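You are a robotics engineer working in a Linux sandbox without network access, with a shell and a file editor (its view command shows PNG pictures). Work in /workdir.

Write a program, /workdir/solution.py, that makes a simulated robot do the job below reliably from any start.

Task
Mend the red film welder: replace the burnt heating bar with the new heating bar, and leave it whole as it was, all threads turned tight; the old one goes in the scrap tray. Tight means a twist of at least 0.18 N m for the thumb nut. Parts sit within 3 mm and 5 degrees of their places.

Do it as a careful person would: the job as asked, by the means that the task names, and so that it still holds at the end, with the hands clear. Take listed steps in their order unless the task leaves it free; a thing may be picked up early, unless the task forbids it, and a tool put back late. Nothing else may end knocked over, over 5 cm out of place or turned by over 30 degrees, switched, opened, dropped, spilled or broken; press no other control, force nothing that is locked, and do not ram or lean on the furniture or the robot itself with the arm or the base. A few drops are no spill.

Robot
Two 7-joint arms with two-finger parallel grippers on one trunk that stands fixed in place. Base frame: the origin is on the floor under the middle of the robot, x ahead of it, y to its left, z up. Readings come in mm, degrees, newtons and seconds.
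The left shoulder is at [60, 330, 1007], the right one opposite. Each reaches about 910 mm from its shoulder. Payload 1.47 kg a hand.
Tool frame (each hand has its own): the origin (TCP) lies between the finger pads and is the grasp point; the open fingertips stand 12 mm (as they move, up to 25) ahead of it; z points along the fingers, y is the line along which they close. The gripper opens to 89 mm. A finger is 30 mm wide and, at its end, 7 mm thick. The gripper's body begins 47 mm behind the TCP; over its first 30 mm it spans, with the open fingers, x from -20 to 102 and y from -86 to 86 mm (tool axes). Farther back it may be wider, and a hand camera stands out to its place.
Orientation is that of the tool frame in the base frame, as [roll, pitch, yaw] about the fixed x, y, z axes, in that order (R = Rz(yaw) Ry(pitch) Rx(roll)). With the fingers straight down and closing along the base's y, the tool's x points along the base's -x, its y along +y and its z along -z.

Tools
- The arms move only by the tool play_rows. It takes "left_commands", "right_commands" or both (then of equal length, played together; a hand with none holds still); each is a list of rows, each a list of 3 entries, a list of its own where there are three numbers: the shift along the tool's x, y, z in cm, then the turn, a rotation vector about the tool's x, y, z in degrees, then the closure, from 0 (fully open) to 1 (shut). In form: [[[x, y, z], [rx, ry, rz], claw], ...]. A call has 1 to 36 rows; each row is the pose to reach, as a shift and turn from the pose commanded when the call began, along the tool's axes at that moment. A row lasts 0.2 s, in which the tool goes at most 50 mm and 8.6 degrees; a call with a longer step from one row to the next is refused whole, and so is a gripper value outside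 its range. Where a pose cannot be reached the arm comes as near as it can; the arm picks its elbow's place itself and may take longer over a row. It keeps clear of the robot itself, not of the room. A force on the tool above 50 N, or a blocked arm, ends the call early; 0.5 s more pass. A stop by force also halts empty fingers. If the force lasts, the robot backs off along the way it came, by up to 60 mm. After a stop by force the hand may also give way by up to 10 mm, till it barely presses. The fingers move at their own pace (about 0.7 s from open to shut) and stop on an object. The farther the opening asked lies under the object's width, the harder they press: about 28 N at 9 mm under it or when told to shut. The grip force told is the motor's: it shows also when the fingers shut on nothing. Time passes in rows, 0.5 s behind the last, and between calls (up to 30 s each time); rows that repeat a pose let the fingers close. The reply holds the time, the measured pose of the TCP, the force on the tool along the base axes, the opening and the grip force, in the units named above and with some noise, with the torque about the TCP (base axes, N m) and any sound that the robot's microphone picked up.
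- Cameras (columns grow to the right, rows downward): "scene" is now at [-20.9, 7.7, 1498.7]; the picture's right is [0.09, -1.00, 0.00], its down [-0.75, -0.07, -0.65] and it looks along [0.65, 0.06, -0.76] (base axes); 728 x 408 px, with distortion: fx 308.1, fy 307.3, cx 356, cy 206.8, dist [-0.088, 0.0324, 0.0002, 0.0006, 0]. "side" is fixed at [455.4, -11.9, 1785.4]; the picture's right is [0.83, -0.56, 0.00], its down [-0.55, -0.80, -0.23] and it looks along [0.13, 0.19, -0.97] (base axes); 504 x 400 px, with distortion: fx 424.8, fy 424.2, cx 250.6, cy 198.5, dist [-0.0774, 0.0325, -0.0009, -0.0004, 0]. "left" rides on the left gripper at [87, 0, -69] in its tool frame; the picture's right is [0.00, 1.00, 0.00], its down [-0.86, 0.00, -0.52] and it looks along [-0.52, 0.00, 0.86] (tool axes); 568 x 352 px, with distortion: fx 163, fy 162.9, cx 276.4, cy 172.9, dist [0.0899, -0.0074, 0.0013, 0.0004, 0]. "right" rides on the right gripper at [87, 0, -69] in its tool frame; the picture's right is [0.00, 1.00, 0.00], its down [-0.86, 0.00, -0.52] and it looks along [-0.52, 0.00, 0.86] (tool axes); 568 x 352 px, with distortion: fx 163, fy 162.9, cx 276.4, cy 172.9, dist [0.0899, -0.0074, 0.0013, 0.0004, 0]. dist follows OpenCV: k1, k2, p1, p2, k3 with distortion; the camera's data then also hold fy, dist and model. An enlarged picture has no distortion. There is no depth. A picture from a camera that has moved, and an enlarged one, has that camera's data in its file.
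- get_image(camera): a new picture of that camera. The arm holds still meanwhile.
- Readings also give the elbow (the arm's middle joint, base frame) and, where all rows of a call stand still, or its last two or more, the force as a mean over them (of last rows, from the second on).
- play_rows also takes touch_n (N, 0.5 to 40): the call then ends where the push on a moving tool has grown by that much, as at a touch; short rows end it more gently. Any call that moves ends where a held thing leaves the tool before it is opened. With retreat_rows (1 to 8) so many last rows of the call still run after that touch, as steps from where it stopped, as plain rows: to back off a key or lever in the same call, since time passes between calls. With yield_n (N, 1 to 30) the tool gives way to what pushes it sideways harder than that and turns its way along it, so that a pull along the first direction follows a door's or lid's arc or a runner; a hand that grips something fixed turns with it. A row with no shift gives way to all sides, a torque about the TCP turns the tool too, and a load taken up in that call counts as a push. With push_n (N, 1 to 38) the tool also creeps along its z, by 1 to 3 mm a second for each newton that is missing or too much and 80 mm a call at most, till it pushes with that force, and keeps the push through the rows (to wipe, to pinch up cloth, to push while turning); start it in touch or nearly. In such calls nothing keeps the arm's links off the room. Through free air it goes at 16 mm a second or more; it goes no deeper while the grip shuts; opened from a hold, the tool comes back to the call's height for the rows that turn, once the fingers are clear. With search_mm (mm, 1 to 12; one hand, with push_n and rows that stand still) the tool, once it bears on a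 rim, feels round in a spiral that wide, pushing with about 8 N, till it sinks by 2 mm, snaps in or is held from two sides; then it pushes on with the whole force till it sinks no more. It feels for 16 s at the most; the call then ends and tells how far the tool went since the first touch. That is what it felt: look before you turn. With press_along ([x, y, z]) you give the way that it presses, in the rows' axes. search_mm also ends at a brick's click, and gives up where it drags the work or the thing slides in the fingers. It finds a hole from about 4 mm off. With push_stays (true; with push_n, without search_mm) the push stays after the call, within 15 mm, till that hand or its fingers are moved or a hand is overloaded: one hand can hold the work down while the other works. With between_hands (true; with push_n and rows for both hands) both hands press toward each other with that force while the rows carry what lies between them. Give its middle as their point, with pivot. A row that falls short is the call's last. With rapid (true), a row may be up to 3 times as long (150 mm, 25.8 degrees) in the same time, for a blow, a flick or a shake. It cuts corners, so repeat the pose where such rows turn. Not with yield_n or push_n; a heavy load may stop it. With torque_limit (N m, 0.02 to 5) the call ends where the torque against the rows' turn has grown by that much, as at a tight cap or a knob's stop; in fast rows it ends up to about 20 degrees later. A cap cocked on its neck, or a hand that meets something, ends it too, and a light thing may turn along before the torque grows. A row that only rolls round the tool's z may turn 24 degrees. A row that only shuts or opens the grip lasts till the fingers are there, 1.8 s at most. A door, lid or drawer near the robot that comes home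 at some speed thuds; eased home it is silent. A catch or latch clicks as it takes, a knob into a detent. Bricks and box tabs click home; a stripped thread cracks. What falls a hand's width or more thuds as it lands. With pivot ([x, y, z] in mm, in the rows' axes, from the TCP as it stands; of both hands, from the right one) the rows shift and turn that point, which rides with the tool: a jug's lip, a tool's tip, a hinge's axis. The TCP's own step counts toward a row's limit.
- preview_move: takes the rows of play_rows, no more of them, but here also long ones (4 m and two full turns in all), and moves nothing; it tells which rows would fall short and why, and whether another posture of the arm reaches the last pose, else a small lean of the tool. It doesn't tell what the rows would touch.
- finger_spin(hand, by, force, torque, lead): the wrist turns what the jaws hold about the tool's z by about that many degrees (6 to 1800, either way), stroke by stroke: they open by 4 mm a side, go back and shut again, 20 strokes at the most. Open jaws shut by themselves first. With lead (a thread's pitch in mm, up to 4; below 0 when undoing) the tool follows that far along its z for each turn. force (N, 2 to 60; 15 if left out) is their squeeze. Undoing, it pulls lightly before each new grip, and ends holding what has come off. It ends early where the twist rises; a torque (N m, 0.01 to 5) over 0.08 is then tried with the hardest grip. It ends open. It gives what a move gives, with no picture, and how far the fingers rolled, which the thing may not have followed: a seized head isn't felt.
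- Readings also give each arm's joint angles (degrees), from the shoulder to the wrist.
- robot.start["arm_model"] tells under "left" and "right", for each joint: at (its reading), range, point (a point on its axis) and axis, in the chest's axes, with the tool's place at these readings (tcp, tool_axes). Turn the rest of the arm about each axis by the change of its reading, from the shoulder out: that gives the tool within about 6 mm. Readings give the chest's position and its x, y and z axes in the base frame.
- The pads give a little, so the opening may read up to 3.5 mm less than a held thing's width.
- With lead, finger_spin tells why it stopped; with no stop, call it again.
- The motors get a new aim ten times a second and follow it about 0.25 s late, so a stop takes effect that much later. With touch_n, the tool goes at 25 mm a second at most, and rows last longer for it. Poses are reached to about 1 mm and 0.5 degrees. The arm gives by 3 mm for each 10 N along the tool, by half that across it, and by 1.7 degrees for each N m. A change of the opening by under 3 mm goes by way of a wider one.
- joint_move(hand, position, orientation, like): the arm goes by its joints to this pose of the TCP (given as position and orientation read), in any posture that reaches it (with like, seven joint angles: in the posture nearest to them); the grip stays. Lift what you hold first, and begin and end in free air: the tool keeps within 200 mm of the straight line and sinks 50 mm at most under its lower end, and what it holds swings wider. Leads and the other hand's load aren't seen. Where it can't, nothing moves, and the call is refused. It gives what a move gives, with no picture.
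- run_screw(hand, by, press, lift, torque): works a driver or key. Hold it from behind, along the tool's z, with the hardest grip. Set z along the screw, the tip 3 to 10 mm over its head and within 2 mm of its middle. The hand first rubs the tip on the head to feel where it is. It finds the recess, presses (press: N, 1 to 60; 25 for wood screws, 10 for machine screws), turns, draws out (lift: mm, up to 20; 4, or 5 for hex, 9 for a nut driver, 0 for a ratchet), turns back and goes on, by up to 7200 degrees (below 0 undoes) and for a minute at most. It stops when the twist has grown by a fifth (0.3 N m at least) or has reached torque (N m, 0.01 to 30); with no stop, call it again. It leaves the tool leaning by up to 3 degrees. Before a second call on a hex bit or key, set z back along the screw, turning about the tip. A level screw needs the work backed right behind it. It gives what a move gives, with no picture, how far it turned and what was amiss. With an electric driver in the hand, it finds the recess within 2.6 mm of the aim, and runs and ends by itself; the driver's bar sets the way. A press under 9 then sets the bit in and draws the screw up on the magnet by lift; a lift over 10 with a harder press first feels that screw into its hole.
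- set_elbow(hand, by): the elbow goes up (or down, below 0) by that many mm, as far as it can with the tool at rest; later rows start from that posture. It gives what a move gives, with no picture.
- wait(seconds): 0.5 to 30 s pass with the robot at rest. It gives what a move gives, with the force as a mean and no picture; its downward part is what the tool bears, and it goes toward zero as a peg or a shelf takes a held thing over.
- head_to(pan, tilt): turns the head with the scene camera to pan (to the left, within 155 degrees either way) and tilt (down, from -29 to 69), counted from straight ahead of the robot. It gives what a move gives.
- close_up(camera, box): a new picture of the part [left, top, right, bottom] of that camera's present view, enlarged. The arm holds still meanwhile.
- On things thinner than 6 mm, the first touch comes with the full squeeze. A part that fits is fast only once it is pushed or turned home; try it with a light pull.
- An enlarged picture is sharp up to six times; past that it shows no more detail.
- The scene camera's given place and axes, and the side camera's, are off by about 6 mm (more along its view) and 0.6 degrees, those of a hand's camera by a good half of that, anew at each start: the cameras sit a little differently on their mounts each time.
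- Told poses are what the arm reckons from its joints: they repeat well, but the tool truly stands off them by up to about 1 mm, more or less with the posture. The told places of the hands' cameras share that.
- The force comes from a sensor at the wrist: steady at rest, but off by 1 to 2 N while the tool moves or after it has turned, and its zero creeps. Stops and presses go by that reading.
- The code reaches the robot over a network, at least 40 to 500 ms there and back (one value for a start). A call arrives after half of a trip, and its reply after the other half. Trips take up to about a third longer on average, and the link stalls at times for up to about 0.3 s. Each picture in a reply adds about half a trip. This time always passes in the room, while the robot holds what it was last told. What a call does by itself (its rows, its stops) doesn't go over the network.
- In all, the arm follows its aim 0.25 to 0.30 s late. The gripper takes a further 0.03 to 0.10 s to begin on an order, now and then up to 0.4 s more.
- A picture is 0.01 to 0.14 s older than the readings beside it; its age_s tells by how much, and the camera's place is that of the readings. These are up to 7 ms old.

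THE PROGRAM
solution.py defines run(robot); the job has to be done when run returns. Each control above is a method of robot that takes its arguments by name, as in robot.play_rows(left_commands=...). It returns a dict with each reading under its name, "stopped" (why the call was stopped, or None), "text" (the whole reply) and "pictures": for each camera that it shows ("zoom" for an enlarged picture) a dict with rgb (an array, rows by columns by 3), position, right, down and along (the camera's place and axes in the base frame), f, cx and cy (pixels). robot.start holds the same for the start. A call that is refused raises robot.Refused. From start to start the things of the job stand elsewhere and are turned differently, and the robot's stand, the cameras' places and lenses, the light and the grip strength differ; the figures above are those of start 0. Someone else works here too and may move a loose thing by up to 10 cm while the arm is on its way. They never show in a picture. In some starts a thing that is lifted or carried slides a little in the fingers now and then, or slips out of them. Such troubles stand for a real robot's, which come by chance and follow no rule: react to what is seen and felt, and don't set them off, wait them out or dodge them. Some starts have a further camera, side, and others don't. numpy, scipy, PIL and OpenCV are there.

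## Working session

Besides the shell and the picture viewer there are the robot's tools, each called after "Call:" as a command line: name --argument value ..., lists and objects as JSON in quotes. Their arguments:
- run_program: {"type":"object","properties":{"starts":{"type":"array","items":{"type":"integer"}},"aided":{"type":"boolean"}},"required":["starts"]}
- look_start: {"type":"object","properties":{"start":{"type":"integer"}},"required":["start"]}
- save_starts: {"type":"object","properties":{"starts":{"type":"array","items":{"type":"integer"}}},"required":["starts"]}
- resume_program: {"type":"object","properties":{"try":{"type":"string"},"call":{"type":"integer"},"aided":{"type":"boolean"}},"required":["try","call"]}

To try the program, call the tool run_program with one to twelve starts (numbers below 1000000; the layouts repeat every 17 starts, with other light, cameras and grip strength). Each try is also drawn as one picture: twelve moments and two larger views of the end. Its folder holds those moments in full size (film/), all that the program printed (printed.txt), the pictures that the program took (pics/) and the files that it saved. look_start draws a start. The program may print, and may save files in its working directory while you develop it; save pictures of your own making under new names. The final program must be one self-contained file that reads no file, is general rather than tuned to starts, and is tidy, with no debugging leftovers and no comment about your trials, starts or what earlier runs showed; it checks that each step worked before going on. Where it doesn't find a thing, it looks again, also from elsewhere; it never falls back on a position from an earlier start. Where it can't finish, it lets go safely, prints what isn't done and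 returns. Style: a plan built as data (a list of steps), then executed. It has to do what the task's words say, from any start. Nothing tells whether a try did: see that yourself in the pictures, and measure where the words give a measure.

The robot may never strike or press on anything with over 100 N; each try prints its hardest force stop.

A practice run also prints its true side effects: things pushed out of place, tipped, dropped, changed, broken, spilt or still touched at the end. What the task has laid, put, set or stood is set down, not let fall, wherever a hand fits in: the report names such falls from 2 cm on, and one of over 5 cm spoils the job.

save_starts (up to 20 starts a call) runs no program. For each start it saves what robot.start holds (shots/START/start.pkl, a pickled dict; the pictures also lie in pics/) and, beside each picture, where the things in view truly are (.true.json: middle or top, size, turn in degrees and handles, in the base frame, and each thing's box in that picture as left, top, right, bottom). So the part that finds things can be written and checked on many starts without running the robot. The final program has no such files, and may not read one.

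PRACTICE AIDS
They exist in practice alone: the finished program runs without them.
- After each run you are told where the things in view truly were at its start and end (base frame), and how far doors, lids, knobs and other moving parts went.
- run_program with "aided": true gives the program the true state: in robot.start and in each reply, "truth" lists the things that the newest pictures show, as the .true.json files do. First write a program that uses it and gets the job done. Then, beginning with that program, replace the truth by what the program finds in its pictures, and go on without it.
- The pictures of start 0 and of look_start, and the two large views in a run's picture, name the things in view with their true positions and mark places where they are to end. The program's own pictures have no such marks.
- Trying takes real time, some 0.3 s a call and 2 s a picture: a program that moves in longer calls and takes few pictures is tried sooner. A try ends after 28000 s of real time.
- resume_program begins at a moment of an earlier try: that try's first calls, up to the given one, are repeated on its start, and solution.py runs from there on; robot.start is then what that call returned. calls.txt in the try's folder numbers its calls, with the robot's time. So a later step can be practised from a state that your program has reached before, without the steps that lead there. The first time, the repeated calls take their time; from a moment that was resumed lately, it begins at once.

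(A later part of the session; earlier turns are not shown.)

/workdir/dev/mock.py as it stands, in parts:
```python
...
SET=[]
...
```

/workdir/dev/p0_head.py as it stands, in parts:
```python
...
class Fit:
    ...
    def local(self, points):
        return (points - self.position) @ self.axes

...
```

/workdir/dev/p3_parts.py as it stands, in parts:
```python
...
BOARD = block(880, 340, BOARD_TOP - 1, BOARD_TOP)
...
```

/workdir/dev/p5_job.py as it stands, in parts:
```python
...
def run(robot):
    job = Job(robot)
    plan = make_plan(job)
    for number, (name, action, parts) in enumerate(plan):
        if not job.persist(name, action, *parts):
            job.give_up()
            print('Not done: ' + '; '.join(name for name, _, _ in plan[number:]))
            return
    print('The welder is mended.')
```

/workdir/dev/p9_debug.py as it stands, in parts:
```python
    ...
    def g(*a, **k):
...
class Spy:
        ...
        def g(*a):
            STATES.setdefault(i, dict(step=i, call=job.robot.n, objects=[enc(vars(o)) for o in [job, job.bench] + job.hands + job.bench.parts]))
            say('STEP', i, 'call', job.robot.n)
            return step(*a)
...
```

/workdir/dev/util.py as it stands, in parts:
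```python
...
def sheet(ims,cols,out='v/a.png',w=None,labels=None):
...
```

```bash
cd /workdir && ls runs/031_start86/pics | sed -n '1,400p' | tr '\n' ' ' | cut -c1-3000 | tail -c 1500; awk '/STEP 9/{on=1} on' runs/031_start86/trace.txt | sed 's/  */ /g' | cut -c1-180 | head -40
```

```text
zoom.json 222_zoom.png 226_zoom.json 226_zoom.png 227_zoom.json 227_zoom.png 233_zoom.json 233_zoom.png 234_zoom.json 234_zoom.png 241_zoom.json 241_zoom.png 242_zoom.json 242_zoom.png 243_zoom.json 243_zoom.png 244_zoom.json 244_zoom.png 249_zoom.json 249_zoom.png 250_zoom.json 250_zoom.png 255_zoom.json 255_zoom.png 263_zoom.json 263_zoom.png 264_zoom.json 264_zoom.png 268_zoom.json 268_zoom.png 273_zoom.json 273_zoom.png 302_zoom.json 302_zoom.png 306_zoom.json 306_zoom.png 311_zoom.json 311_zoom.png 315_zoom.json 315_zoom.png 319_zoom.json 319_zoom.png 321_zoom.json 321_zoom.png 323_zoom.json 323_zoom.png 326_zoom.json 326_zoom.png 334_zoom.json 334_zoom.png 336_zoom.json 336_zoom.png 338_right.json 338_right.png 339_zoom.json 339_zoom.png 340_zoom.json 340_zoom.png 341_zoom.json 341_zoom.png 342_zoom.json 342_zoom.png 343_zoom.json 343_zoom.png 344_zoom.json 344_zoom.png 345_zoom.json 345_zoom.png 347_right.json 347_right.png 348_zoom.json 348_zoom.png 349_zoom.json 349_zoom.png 350_zoom.json 350_zoom.png 351_zoom.json 351_zoom.png 352_zoom.json 352_zoom.png 353_zoom.json 353_zoom.png 354_zoom.json 354_zoom.png 356_right.json 356_right.png 357_zoom.json 357_zoom.png 358_zoom.json 358_zoom.png 360_zoom.json 360_zoom.png 362_right.json 362_right.png 363_zoom.json 363_zoom.png 364_zoom.json 364_zoom.png 365_zoom.json 365_zoom.png 366_zoom.json 366_zoom.png 367_zoom.json 367_zoom.png 368_zoom.json 368_zoom.png 369_zoom.json 369_zoom.png 372_right.json 372_right.png 373_zoom
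 600.5 STEP 9 call 281
 600.5 > screw_on [outer thumb nut]
 600.5 > fit_on_studs [outer thumb nut]
 600.5 > fetch [outer thumb nut, .]
 600.5 < plan_fetch [outer thumb nut, [left, right], [[Fit([ 605.75 -129.52 820. ] y-97.1 t0.0 s0.00/0.00), 0.00], [Fit([ 605.75 -129.52 820. ] y82.9 t0.0 s0.00/0.00), 150.00]]] ->
 600.5 > pick [right, outer thumb nut, Fit([-0. 0. 12.8] y15.0 t180.0 s0.00/0.00)]
 600.5 > locate_part [right, outer thumb nut, [539.27 -2.61 806.8 167.2 0. 0. ]]
 610.6 c282 l n12 [301.6, 479.5, 1061.1] [179.8, 0.1, -90.0] g88.3/0 F [-0.1, -0.1, 0.0] T [0.02, -0.02, 0.0] J [-12, -40, -14, 134, -9, 85, -112]
 614.3 c283 r n11 [540.9, -1.8, 807.4] [-180.0, 0.1, 167.0] g60.4/0 F [-4.4, -0.8, 2.3] T [0.08, -0.65, 0.08] J [68, 40, -40, 99, 31, 53, -152]
 614.3 > measure_lying [right, outer thumb nut, 12]
 614.3 #57 find [., ., Fit([539.27 -2.61 754. ] y152.2 t0.0 s0.00/0.00), 12] -> Fit([537.96 -2.43 755.87] y152.5 t0.0 s0.73/1.00) 
 614.3 < measure_lying -> Fit([539.21 -2.72 754. ] y152.5 t0.0 s0.00/0.00) 
 614.3 < locate_part -> True cpu 2.5
 614.3 > take [right, outer thumb nut, [539.21 -2.72 766.8 167.48 -0. 0. ], 44]
 616.6 c285 r n2 [539.7, -1.5, 806.0] [-180.0, 0.1, 167.5] g44.5/0 F [-4.4, -0.9, 2.4] T [0.09, -0.64, 0.09] J [68, 40, -40, 99, 31, 53, -153]
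 618.9 c286 r n8 {'touch_n': 6.0} [540.0, -1.9, 766.0] [-180.0, 0.1, 167.5] g44.5/0 F [-0.3, 0.0, 0.0] T [0.0, -0.03, 0.0] J [66, 44, -37, 99, 33, 48, -154]
 620.3 c287 r n2 [539.9, -2.0, 766.0] [-180.0, 0.1, 167.5] g26.8/28 F [-0.14, -0.11, 0.13] T [0.03, -0.01, 0.0] J [66, 44, -37, 99, 33, 48, -154]
 620.3 > lift [right, outer thumb nut, Fit([-0. 0. 12.8] y15.0 t180.0 s0.00/0.00)]
 622.6 c288 r n8 [539.9, -1.5, 798.1] [-180.0, 0.1, 167.5] g26.8/28 F [-0.1, 0.1, -0.6] T [-0.02, -0.01, 0.0] J [68, 40, -40, 99, 32, 52, -153]
 623.4 c289 r n1 [539.4, -1.9, 806.0] [-179.9, 0.1, 167.5] g26.8/28 F [-0.2, -0.1, -0.6] T [0.03, -0.02, 0.0] J [68, 40, -40, 99, 31, 53, -152]
 623.4 < pick -> True cpu 2.6
 623.4 < fetch -> right cpu 2.7
 623.4 > locate_welder [right, [outer thumb nut], [ 605.75 -129.52 855.8 7.92 0. 0. ]]
 628.7 c290 r n23 [603.1, -108.6, 879.7] [179.9, 0.0, 8.1] g26.8/28 F [4.7, 1.0, -3.2] T [-0.08, 0.69, -0.11] J [72, 51, -70, 92, 49, 73, -15]
 628.7 > sight_welder [right, [outer thumb nut], Fit([617.47 -35.24 0. ] y-97.1 t0.0 s0.00/0.00), 5, [20 20 0 0 0 0]]
 628.7 #58 find [., ., Fit([ 605.75 -129.52 811. ] y-97.1 t0.0 s0.00/0.00), 5] -> Fit([ 606.05 -132.05 816.39] y-96.8 t0.0 s0.51/1.00) 
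 628.7 < sight_welder -> False 
 630.1 c292 r n2 [604.2, -108.9, 880.6] [179.9, 0.0, 8.1] g26.8/28 F [4.7, 1.1, -2.9] T [-0.1, 0.69, -0.11] J [72, 51, -70, 92, 49, 73, -15]
 630.1 > sight_welder [right, [outer thumb nut], Fit([617.47 -35.24 0. ] y-97.1 t0.0 s0.00/0.00), 14, [20 20 0 0 0 0]]
 630.1 #59 find [., ., Fit([ 605.75 -129.52 811. ] y-97.1 t0.0 s0.00/0.00), 14] -> Fit([ 605.18 -133.09 813.69] y-97.9 t0.0 s0.50/1.00) 
 630.1 < sight_welder -> False 
 630.1 > refind_welder [right]
 632.0 c294 r n4 [578.4, -49.7, 934.4] [-180.0, -0.1, 28.3] g26.8/28 F [4.7, 1.0, -2.9] T [-0.09, 0.68, -0.1] J [77, 46, -70, 87, 44, 78, -25]
 632.0 #60 find_welder [., [617.47 -35.24 0. ], 150, -97.08] -> Fit([616.95 -33.59 0. ] y-97.9 t0.0 s0.87/0.88) 
 632.0 > sight_welder [right, [thumb nut at the hinge, outer thumb nut], Fit([617.47 -35.24 0. ] y-97.1 t0.0 s0.00/0.00), 25, [20 20 3 0 0 5]]
 632.0 #61 find [., ., Fit([629.18 59.03 814.62] y82.9 t0.0 s0.00/0.00), 25] -> Fit([630.01 57.53 815.24] y77.2 t0.0 s0.76/1.00) 
 632.0 #62 find [., ., Fit([ 605.75 -129.52 811. ] y-97.1 t0.0 s0.00/0.00), 25] -> Fit([ 605.94 -132.99 814.53] y-97.3 t0.0 s0.47/1.00) 
 632.0 < sight_welder -> False 
 632.0 > sight_welder [right, [thumb nut at the hinge, outer thumb nut], Fit([616.95 -33.59 0. ] y-97.9 t0.0 s0.00/0.00), 25, [20 20 3 0 0 5]]
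 632.0 #63 find [., ., Fit([629.94 60.52 814.62] y82.1 t0.0 s0.00/0.00), 25] -> Fit([630.11 57.39 815.71] y77.3 t0.0 s0.80/1.00) 
```

```bash
cd /workdir && ./py <<'E'
from dev.util import *
sheet([np.array(Image.open(f'runs/031_start86/pics/{k}_zoom.png').convert('RGB')) for k in (241,242,243,244,249,250,263,334,336)],3,w=480)
E
```

```text
(no output)
```

View /workdir/v/a.png

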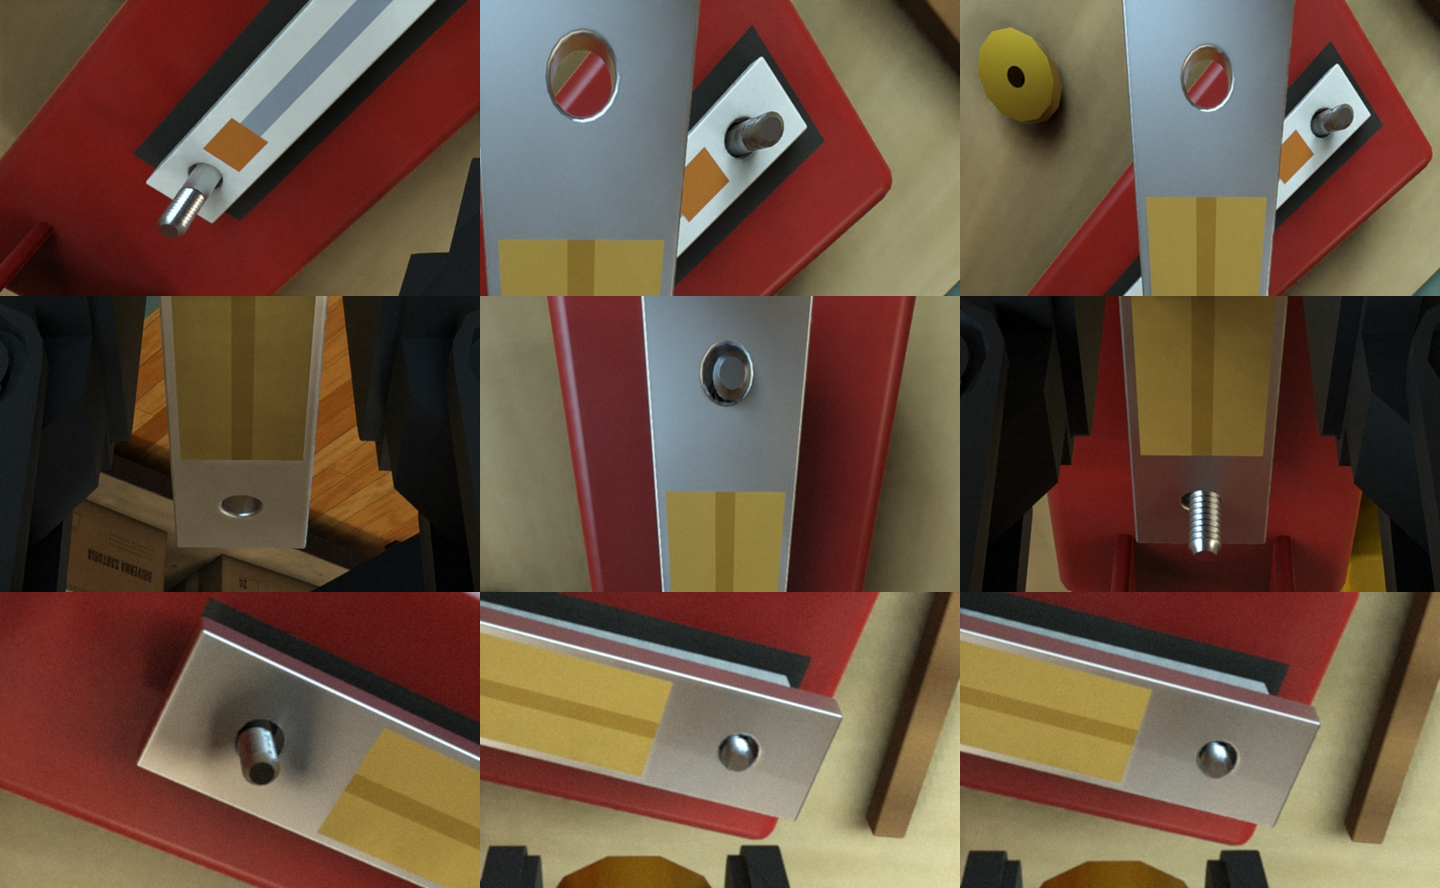

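```bash
cd /workdir && cat dev/mock.py; grep -n "def tip_depth" -A6 dev/p*.py
```

```text
"""Logic test without physics or pictures. usage: mock.py layout[:seed] ..."""
from dev.lib import *
load('p0_head','p1_hand','p2_vision','p3_parts','p4_bench','p5_job')
BOARDS={2:([690,135],-92),3:([690,90],-89),4:([770,-75],-89),11:([697,140],-89),16:([695,30],-90)}
TRAYS={2:([590,400],-92),9:([706,-370],-133),11:([625,190],-89)}
SET=[]
class World:
    def __init__(s,n,seed):
        T=truth_of(n);L=lambda k:level(T[k]['centre'],T[k]['yaw'])
        s.board=L('welder repair board') if 'welder repair board' in T else level(*BOARDS[n])
        s.tray=L('scrap tray') if 'scrap tray' in T else level(*TRAYS[n])
        s.welder=L('bar cover');nb=L('new heating bar')
        if seed:
            r=np.random.default_rng(seed);G=level(s.board.position+r.uniform(-1,1,3)*[30,90,0],s.board.yaw+r.uniform(-8,8));B=s.board
            s.tray,s.welder,nb,s.board=[f.within(B).on(G) for f in (s.tray,s.welder,nb,B)]
        s.rails=level(nb.position-73*unit(nb.yaw+90),nb.yaw+90)
        b=Bench();s.parts={p.name:Fit(s.welder.place(p.seat),s.welder.axes) for p in b.parts};s.size={p.name:p.size for p in b.parts}
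        s.parts[b.new_bar.name]=level(nb.position,nb.yaw,758);s.thread={b.inner_nut.name:0.0,b.outer_nut.name:0.0}
        SET.append((b.new_bar.name,s.parts[b.new_bar.name]));s.start=pickle.load(open(f'shots/{n}/start.pkl','rb'));s.t=0;s.Refused=Exception
        s.pose={h:np.array([*s.start[h+'_position'],-180*d,0,0.]) for h,d in (('left',1),('right',-1))};s.gap={'left':88.8,'right':88.8};s.held={}
        s.eye={h:Fit(np.array(s.start['pictures'][h]['position']),View(s.start['pictures'][h]).axes).within(frame_of(s.pose[h])) for h in s.pose}
    def reply(s,stopped=None):
        r={'stopped':stopped,'t':round(s.t,1),'text':'','head pan, tilt':[0,45]}
        for h,d in (('left',1),('right',-1)):
            p=s.pose[h];r.update({h+'_position':p[:3].round(2).tolist(),h+'_orientation':Rotation.from_matrix(axes_of(p)).as_euler('xyz',degrees=True).round(2).tolist(),h+'_contact_force':[0,0,0],h+'_ft_torque':[0,0,0.35*(h in s.held and s.thread.get(s.held[h][0],1)<0)],h+'_finger_gap':s.gap[h],h+'_grip_force':0,
              h+'_joint angles':[0.]*6+[d*(p[3]-bearing(p[:3]-[60,330*d,0]))]})
        return r
    def pic(s,c):
        p=dict(s.start['pictures'][c]);s.t+=0.4
        if c in s.pose: e=s.eye[c].on(frame_of(s.pose[c]));p.update(position=e.position,right=e.axes[:,0],down=e.axes[:,1],along=e.axes[:,2])
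        return p
    def get_image(s,camera): return {**s.reply(),'pictures':{camera:s.pic(camera)}}
    def close_up(s,camera,box): return {'pictures':{'zoom':s.pic(camera)}}
    def wait(s,seconds): return s.reply()
    def floor(s,name,f):
        w=s.welder.local(f.position)
        if abs(w[1])<5 and abs(w[0])<110: return 806 if 'nut' in name else 792 if 'cover' in name else 784
        if TRAY.on(s.tray).distance(f.position*FLAT+UP*750)<0: return 744
        if RAILS[0].on(s.rails).distance(s.rails.place([0,-55,745])*0+f.position*FLAT+UP*745)<100 and abs(s.rails.local(f.position)[1])<45 and 'nut' not in name: return 750
        return 740
    def play_rows(s,left_commands=None,right_commands=None,rapid=False,touch_n=None,torque_limit=None,**k):
        h='left' if left_commands else 'right';rows=left_commands or right_commands;F=frame_of(s.pose[h]);s.t+=0.9;assert len(rows)<=36
        for shift,turn,c in rows:
            f=F.moved(np.r_[np.array(shift)*10,turn]);old=s.pose[h];new=pose_from(f.position,f.axes,old[3]);s.t+=0.2
            d=f.within(frame_of(old));rv=Rotation.from_matrix(d.axes).as_rotvec(degrees=True)
            assert np.linalg.norm(d.position)<=(150 if rapid else 50) and np.linalg.norm(rv)<=(25.8 if rapid else 24 if np.linalg.norm(rv[:2])<0.1 else 8.6),(d.position,rv)
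            if h in s.held:
                name,hold=s.held[h];g=hold.on(f)
                if name in s.thread:
                    a=s.thread[name]+new[3]-old[3]
                    if a<-1 and torque_limit: s.thread[name]=-1;return s.reply('the torque grew')
                    s.thread[name]=a
                    if a>2150 and new[3]>old[3]: del s.thread[name];s.pose[h]=new;continue
                    s.parts[name]=level(s.parts[name].position,g.yaw,814+np.clip(a,0,2160)/360);new[2]=min(new[2],old[2]+0.1);s.pose[h]=new
                    s.held[h]=name,s.parts[name].within(frame_of(new))
                else:
                    if touch_n and g.position[2]-s.size[name][2]<s.floor(name,g)-0.3 and new[2]<old[2]:
                        if s.floor(name,g)==806: s.thread[name]=2140.
                        return s.reply('changed by as much as was asked')
                    s.parts[name]=g
            s.pose[h]=new;want=89*(1-c)
            if abs(want-s.gap[h])>1 and not(h in s.held and want<s.gap[h]): s.t+=0.4
            if h in s.held and want>s.gap[h]: n=s.held.pop(h)[0];SET.append((n,s.parts[n]))
            if h not in s.held:
                s.gap[h]=want
                near=[(np.linalg.norm(p.place([np.clip(p.local(f.place([0,0,20]))[0],-60,60)*('nut' not in n),0,-4])-f.place([0,0,20])),n) for n,p in s.parts.items()]
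                if want<5 and min(near)[0]<12: n=min(near)[1];s.held[h]=n,s.parts[n].within(f);s.gap[h]=s.size[n][1]-1
        return s.reply()
def good(f): return Fit(f.position.copy(),f.axes,0.9,1.0)
def find_welder(*a): return good(W.welder)
def find_tray(*a): return good(W.tray)
def find_board(*a): return good(W.board)
def find_rails(*a): return good(W.rails)
def search_part(v,part,*a): return [good(W.parts[part.name])]
def fit_outline(v,o,f,*a): return good(f)
def search_poses(views,wire,pos,axes,*a):
    p=Bench().parts;c=[W.parts[q.name] for q in p if len(q.wire.points)==len(wire.points) and abs(q.wire.radius-wire.radius)<1]
    return [good(min(c,key=lambda f:np.linalg.norm(f.position-pos.mean(axis=0))))]
def polish(views,wire,fit): return good(fit)
def find_fallen(views,part,near,*a):
    f=W.parts[part.name];return good(f) if flat_distance(f.position,near.position)<45 else None
def mfind(self,view,guess,within):
    c=[Fit(W.welder.place([x,0,811]),np.eye(3)) for x in (-95,95)] if isinstance(self,Stud) else [h.on(W.parts[p.name]) for p in Bench().parts if p.mark is self for h in p.holes]
    f=min(c,key=lambda f:np.linalg.norm(f.position-guess.position));return good(f) if np.linalg.norm(f.position-guess.position)<within+3 else guess
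Mark.find=mfind;Stud.find=mfind
load('p9_debug')
def packed(v): return None
for a in sys.argv[1:]:
    n,_,seed=a.partition(':');W=World(int(n),int(seed or 0));TEXT.clear();LOG.clear();t0=time.time();print('=====',a,end=' ')
    try: _run(Spy(W))
    except Exception: print(traceback.format_exc()[-1200:])
    open(f'/tmp/mock{n}.txt','w').write('\n'.join(TEXT))
    S=[l.split('-> [')[1].split(',')[:4] for l in TEXT if '< plan_strokes' in l]
    print('   t=%.0f cpu %.0f'%(W.t,time.time()-t0),'relays',sum('RELAY' in l for l in TEXT),'cal',sum('> calibrate' in l for l in TEXT),[(x[0][0],int(x[1]),round(float(x[3][:-1].split(']')[0])-float(x[2]))) for x in S[-2:]])
    im=np.full((330,560,3),255,np.uint8);P=lambda p:np.round(np.stack([280-p[...,1]*0.4,390-p[...,0]*0.4],-1)).astype(np.int32)
    def dr(box,col): cv2.polylines(im,[cv2.convexHull(P(box.corners()))],True,col,1)
    dr(BOARD.on(W.board),(150,100,0));dr(TRAY.on(W.tray),(200,200,0))
    for b in (WELDER_BASE,WELDER_ARM): dr(b.on(W.welder),(255,0,0))
    for b in RAILS: dr(b.on(W.rails),(100,50,0))
    for y in (330,-330): cv2.circle(im,tuple(map(int,P(np.array([60,y])))),int(715*0.4),(0,160,0),1)
    for name,f in SET: dr(block(*W.size[name][:2],-1,0).on(f),(0,0,255) if 'cover' in name or 'nut' in name else (0,0,0) if 'burnt' in name else (255,0,255))
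    SET.clear();cv2.putText(im,a,(5,20),0,0.6,(0,0,0));cv2.imwrite(f'/tmp/map_{a}.png',im[...,::-1])
dev/p2_vision.py:5:def tip_depth(gap):
dev/p2_vision.py-6-    """How far the fingertips stand ahead of the TCP: they swing on links of 54 mm."""
dev/p2_vision.py-7-    return TIP - 54 + math.sqrt(54 ** 2 - (gap / 2 - 9) ** 2)
dev/p2_vision.py-8-
dev/p2_vision.py-9-
dev/p2_vision.py-10-def hand_hulls(gap):
dev/p2_vision.py-11-    """Corner points (tool frame) of the convex pieces of the hand that its own camera sees."""
```

```bash
cd /workdir && export OMP_NUM_THREADS=1 && ./py <<'E'
from dev.ed import *
M='dev/mock.py'
sub(M,"""                    s.parts[name]=g
""","""                    s.parts[name]=g
                    out=-(BOARD.half[:2]-np.abs(s.board.local(g.position)[:2])).min();OFF.append((name,out,np.linalg.norm(d.position),g.position))
""")
sub(M,"SET=[]\n","SET=[];OFF=[]\n")
sub(M,"    im=np.full((330,560,3)","    print('   carried %.0f mm, off board'%sum(o[2] for o in OFF),{n.split()[0]+n.split()[-1]:(round(sum(o[2] for o in OFF if o[0]==n and o[1]>0)),round(max(o[1] for o in OFF if o[0]==n))) for n in {o[0] for o in OFF if o[1]>0}})\n    im=np.full((330,560,3)")
sub(M,"    SET.clear();","    [cv2.circle(im,tuple(map(int,P(o[3]))),1,(0,200,200)) for o in OFF];OFF.clear();SET.clear();")
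E
sed -i 's/s\/mended.\\n\/mended.\/g/s\/mended.\\n\/mended.\/g;s\/\\n   carried\/ carried\/g/' mocks.sh; sed -i 's/,3)"$/,4,w=470)"/' mocks.sh; cat mocks.sh; ./mocks.sh 0 1 2 3 4 5 6 7 8 9 10 11 12 13 14 15 16 | sed 's/The welder is //; s/ t=.*\] carried/ carried/'
```

```text
#!/bin/bash
cd /workdir; rm -f /tmp/map_*.png; A=();B=();i=0; for x in "$@"; do if ((i++%2)); then A+=($x); else B+=($x); fi; done
timeout 560 python3 -m dev.mock "${A[@]}" > /tmp/m1.txt 2>&1 & timeout 560 python3 -m dev.mock "${B[@]}" > /tmp/m2.txt 2>&1; wait
cat /tmp/m1.txt /tmp/m2.txt | cut -c1-150 | uniq | grep -v "^Not done" | sed ':a;N;$!ba;s/mended.\n/mended./g;s/\n   carried/ carried/g' | head -70
python3 -c "
from dev.util import *
sheet([np.array(Image.open(f)) for f in sorted(glob.glob('/tmp/map_*.png'))],4,w=470)"
===== 1 mended.   carried 3681 mm, off board {'barcover': (61, 6)}
===== 3 mended.   carried 3354 mm, off board {}
===== 5 mended.   carried 3657 mm, off board {}
===== 7 mended.   carried 3856 mm, off board {}
===== 9 mended.   carried 3443 mm, off board {'thumbhinge': (31, 0)}
===== 11 mended.   carried 3726 mm, off board {}
===== 13 mended.   carried 4090 mm, off board {}
===== 15 mended.   carried 4033 mm, off board {}
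===== 0 mended.   carried 3723 mm, off board {'burntbar': (182, 60), 'barcover': (242, 28)}
===== 2 mended.   carried 3793 mm, off board {}
===== 4 mended.   carried 4144 mm, off board {'burntbar': (321, 69)}
===== 6 mended.   carried 3144 mm, off board {}
===== 8 mended.   carried 3321 mm, off board {}
===== 10 mended.   carried 3354 mm, off board {'burntbar': (23, 2)}
===== 12 mended.   carried 3440 mm, off board {'thumbhinge': (30, 6)}
===== 14 mended.   carried 3479 mm, off board {'barcover': (202, 38)}
===== 16 mended.   carried 3135 mm, off board {}
```

View /workdir/v/a.png

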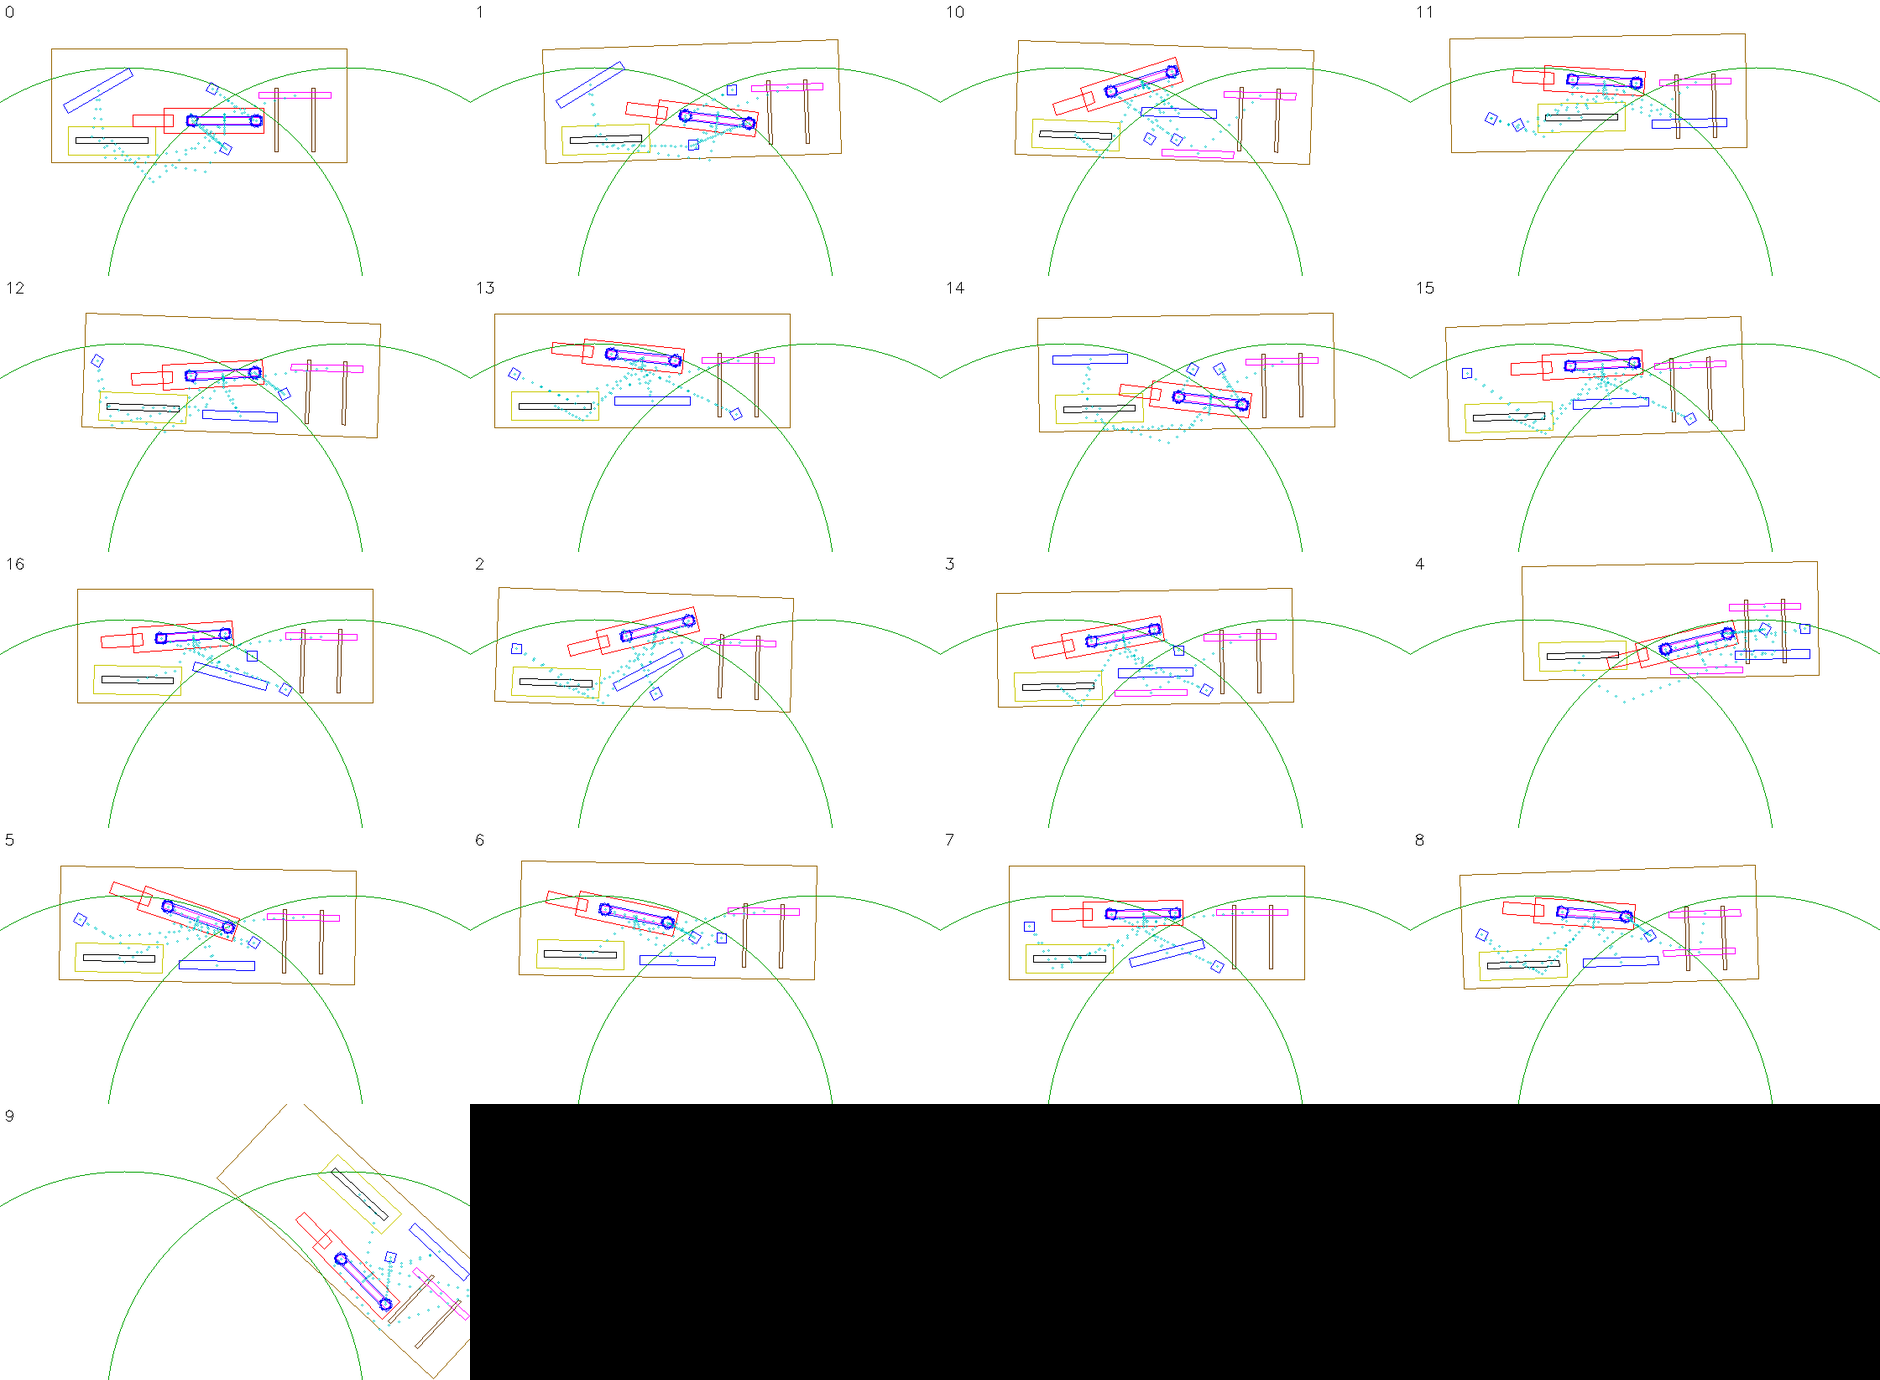

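```bash
cd /workdir && export OMP_NUM_THREADS=1 && sed -n 14,165p dev/p0_head.py
```

```text
from scipy import ndimage, optimize, sparse
from scipy.sparse import csgraph
from scipy.spatial.transform import Rotation

UP = np.array([0.0, 0.0, 1.0])
FLAT = np.array([1.0, 1.0, 0.0])


class Trouble(Exception):
    """A step did not work out."""


class NoView(Trouble):
    """A hand cannot bring its camera to where it would see a thing."""


# ---------------------------------------------------------------- geometry

def unit(angle):
    return np.array([math.cos(math.radians(angle)), math.sin(math.radians(angle)), 0.0])


def bearing(vector):
    return math.degrees(math.atan2(vector[1], vector[0]))


def wrap(angle, period=360.0):
    return (angle + period / 2) % period - period / 2


def flat_distance(a, b):
    return math.hypot(a[0] - b[0], a[1] - b[1])


def yaw_matrix(angle):
    return np.column_stack([unit(angle), unit(angle + 90), UP])


def axes_of(poses):
    """The tool's axes (as columns) at one pose or at many."""
    angles = np.asarray(poses)[..., 3:6]
    return Rotation.from_euler('ZYX', angles * [1, -1, 1] + [0, 0, 180], degrees=True).as_matrix()


def pose_from(position, axes, near_heading):
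    """The pose for a position and axes, or the poses for many."""
    heading, lean, roll = Rotation.from_matrix(axes).as_euler('ZYX', degrees=True).T
    angles = np.stack([near_heading + wrap(heading - near_heading), -lean, wrap(roll - 180)], axis=-1)
    return np.concatenate([position, angles], axis=-1)


def pose_with(point_in_tool, place, heading, lean=0.0, roll=0.0):
    """The pose of this orientation that brings a point of the tool to a place."""
    pose = np.array([0.0, 0.0, 0.0, heading, lean, roll])
    pose[:3] = place - axes_of(pose) @ point_in_tool
    return pose


def raised(pose, by):
    return pose + np.array([0, 0, by, 0, 0, 0])


def at_height(pose, z):
    return raised(pose, z - pose[2])


def backed(poses, by):
    """Drawn back along the tool."""
    return np.concatenate([poses[..., :3] - by * axes_of(poses)[..., 2], poses[..., 3:]], axis=-1)


def upright_behind(poses):
    """With the fingers down, some way behind: from there the arm turns to a level pose with its elbow up."""
    return backed(poses, 120.0) * [1, 1, 1, 1, 0, 0]


def between(start, end, step, turn):
    """Poses on the line from start (left out) to end, at most step mm and turn degrees apart."""
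    change, lean = end - start, math.radians(max(abs(start[4]), abs(end[4])))
    angle = math.sqrt(change[3:] @ change[3:] + 2 * abs(change[3] * change[5]) * math.sin(lean))
    count = max(1, math.ceil(max(np.linalg.norm(change[:3]) / step, angle / turn) - 1e-6))
    return [start + change * k / count for k in range(1, count + 1)]


@dataclass
class Fit:
    """Where a thing is, and how well the picture agreed (support) on how much of it (seen)."""
    position: np.ndarray
    axes: np.ndarray
    support: float = 0.0
    seen: float = 0.0

    @property
    def yaw(self):
        return bearing(self.axes[:, 0])

    @property
    def tilt(self):
        return math.degrees(math.acos(np.clip(self.axes[2, 2], -1, 1)))

    def place(self, points):
        return self.position + np.asarray(points, float) @ self.axes.T

    def local(self, points):
        return (points - self.position) @ self.axes

    def moved(self, by):
        """Shifted along (mm) and turned about (degrees) its own axes."""
        return Fit(self.place(by[:3]), self.axes @ Rotation.from_rotvec(by[3:], degrees=True).as_matrix())

    def on(self, frame):
        return Fit(frame.place(self.position), frame.axes @ self.axes)

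    def within(self, frame):
        return Fit(frame.local(self.position), frame.axes.T @ self.axes)


ORIGIN = Fit(np.zeros(3), np.eye(3))


def level(place, yaw, z=0.0):
    return Fit(np.array([place[0], place[1], z], float), yaw_matrix(yaw))


def frame_of(pose):
    return Fit(pose[:3], axes_of(pose))


@dataclass
class Box:
    centre: np.ndarray
    axes: np.ndarray
    half: np.ndarray

    def on(self, frame):
        """This box, which is given in a frame, in the base frame."""
        return Box(frame.place(self.centre), frame.axes @ self.axes, self.half)

    @property
    def top(self):
        return self.centre[2] + np.abs(self.axes[2]) @ self.half

    def corners(self, scale=1.0):
        return self.centre + (np.array(list(itertools.product((-scale, scale), repeat=3))) * self.half) @ self.axes.T

    def distance(self, points):
        outside = np.abs((points - self.centre) @ self.axes) - self.half
        return np.linalg.norm(np.maximum(outside, 0), axis=-1) + np.minimum(outside.max(axis=-1), 0)


def block(length, width, bottom, top, x=0.0, y=0.0):
    return Box(np.array([x, y, (bottom + top) / 2]), np.eye(3), np.array([length, width, top - bottom]) / 2)
```

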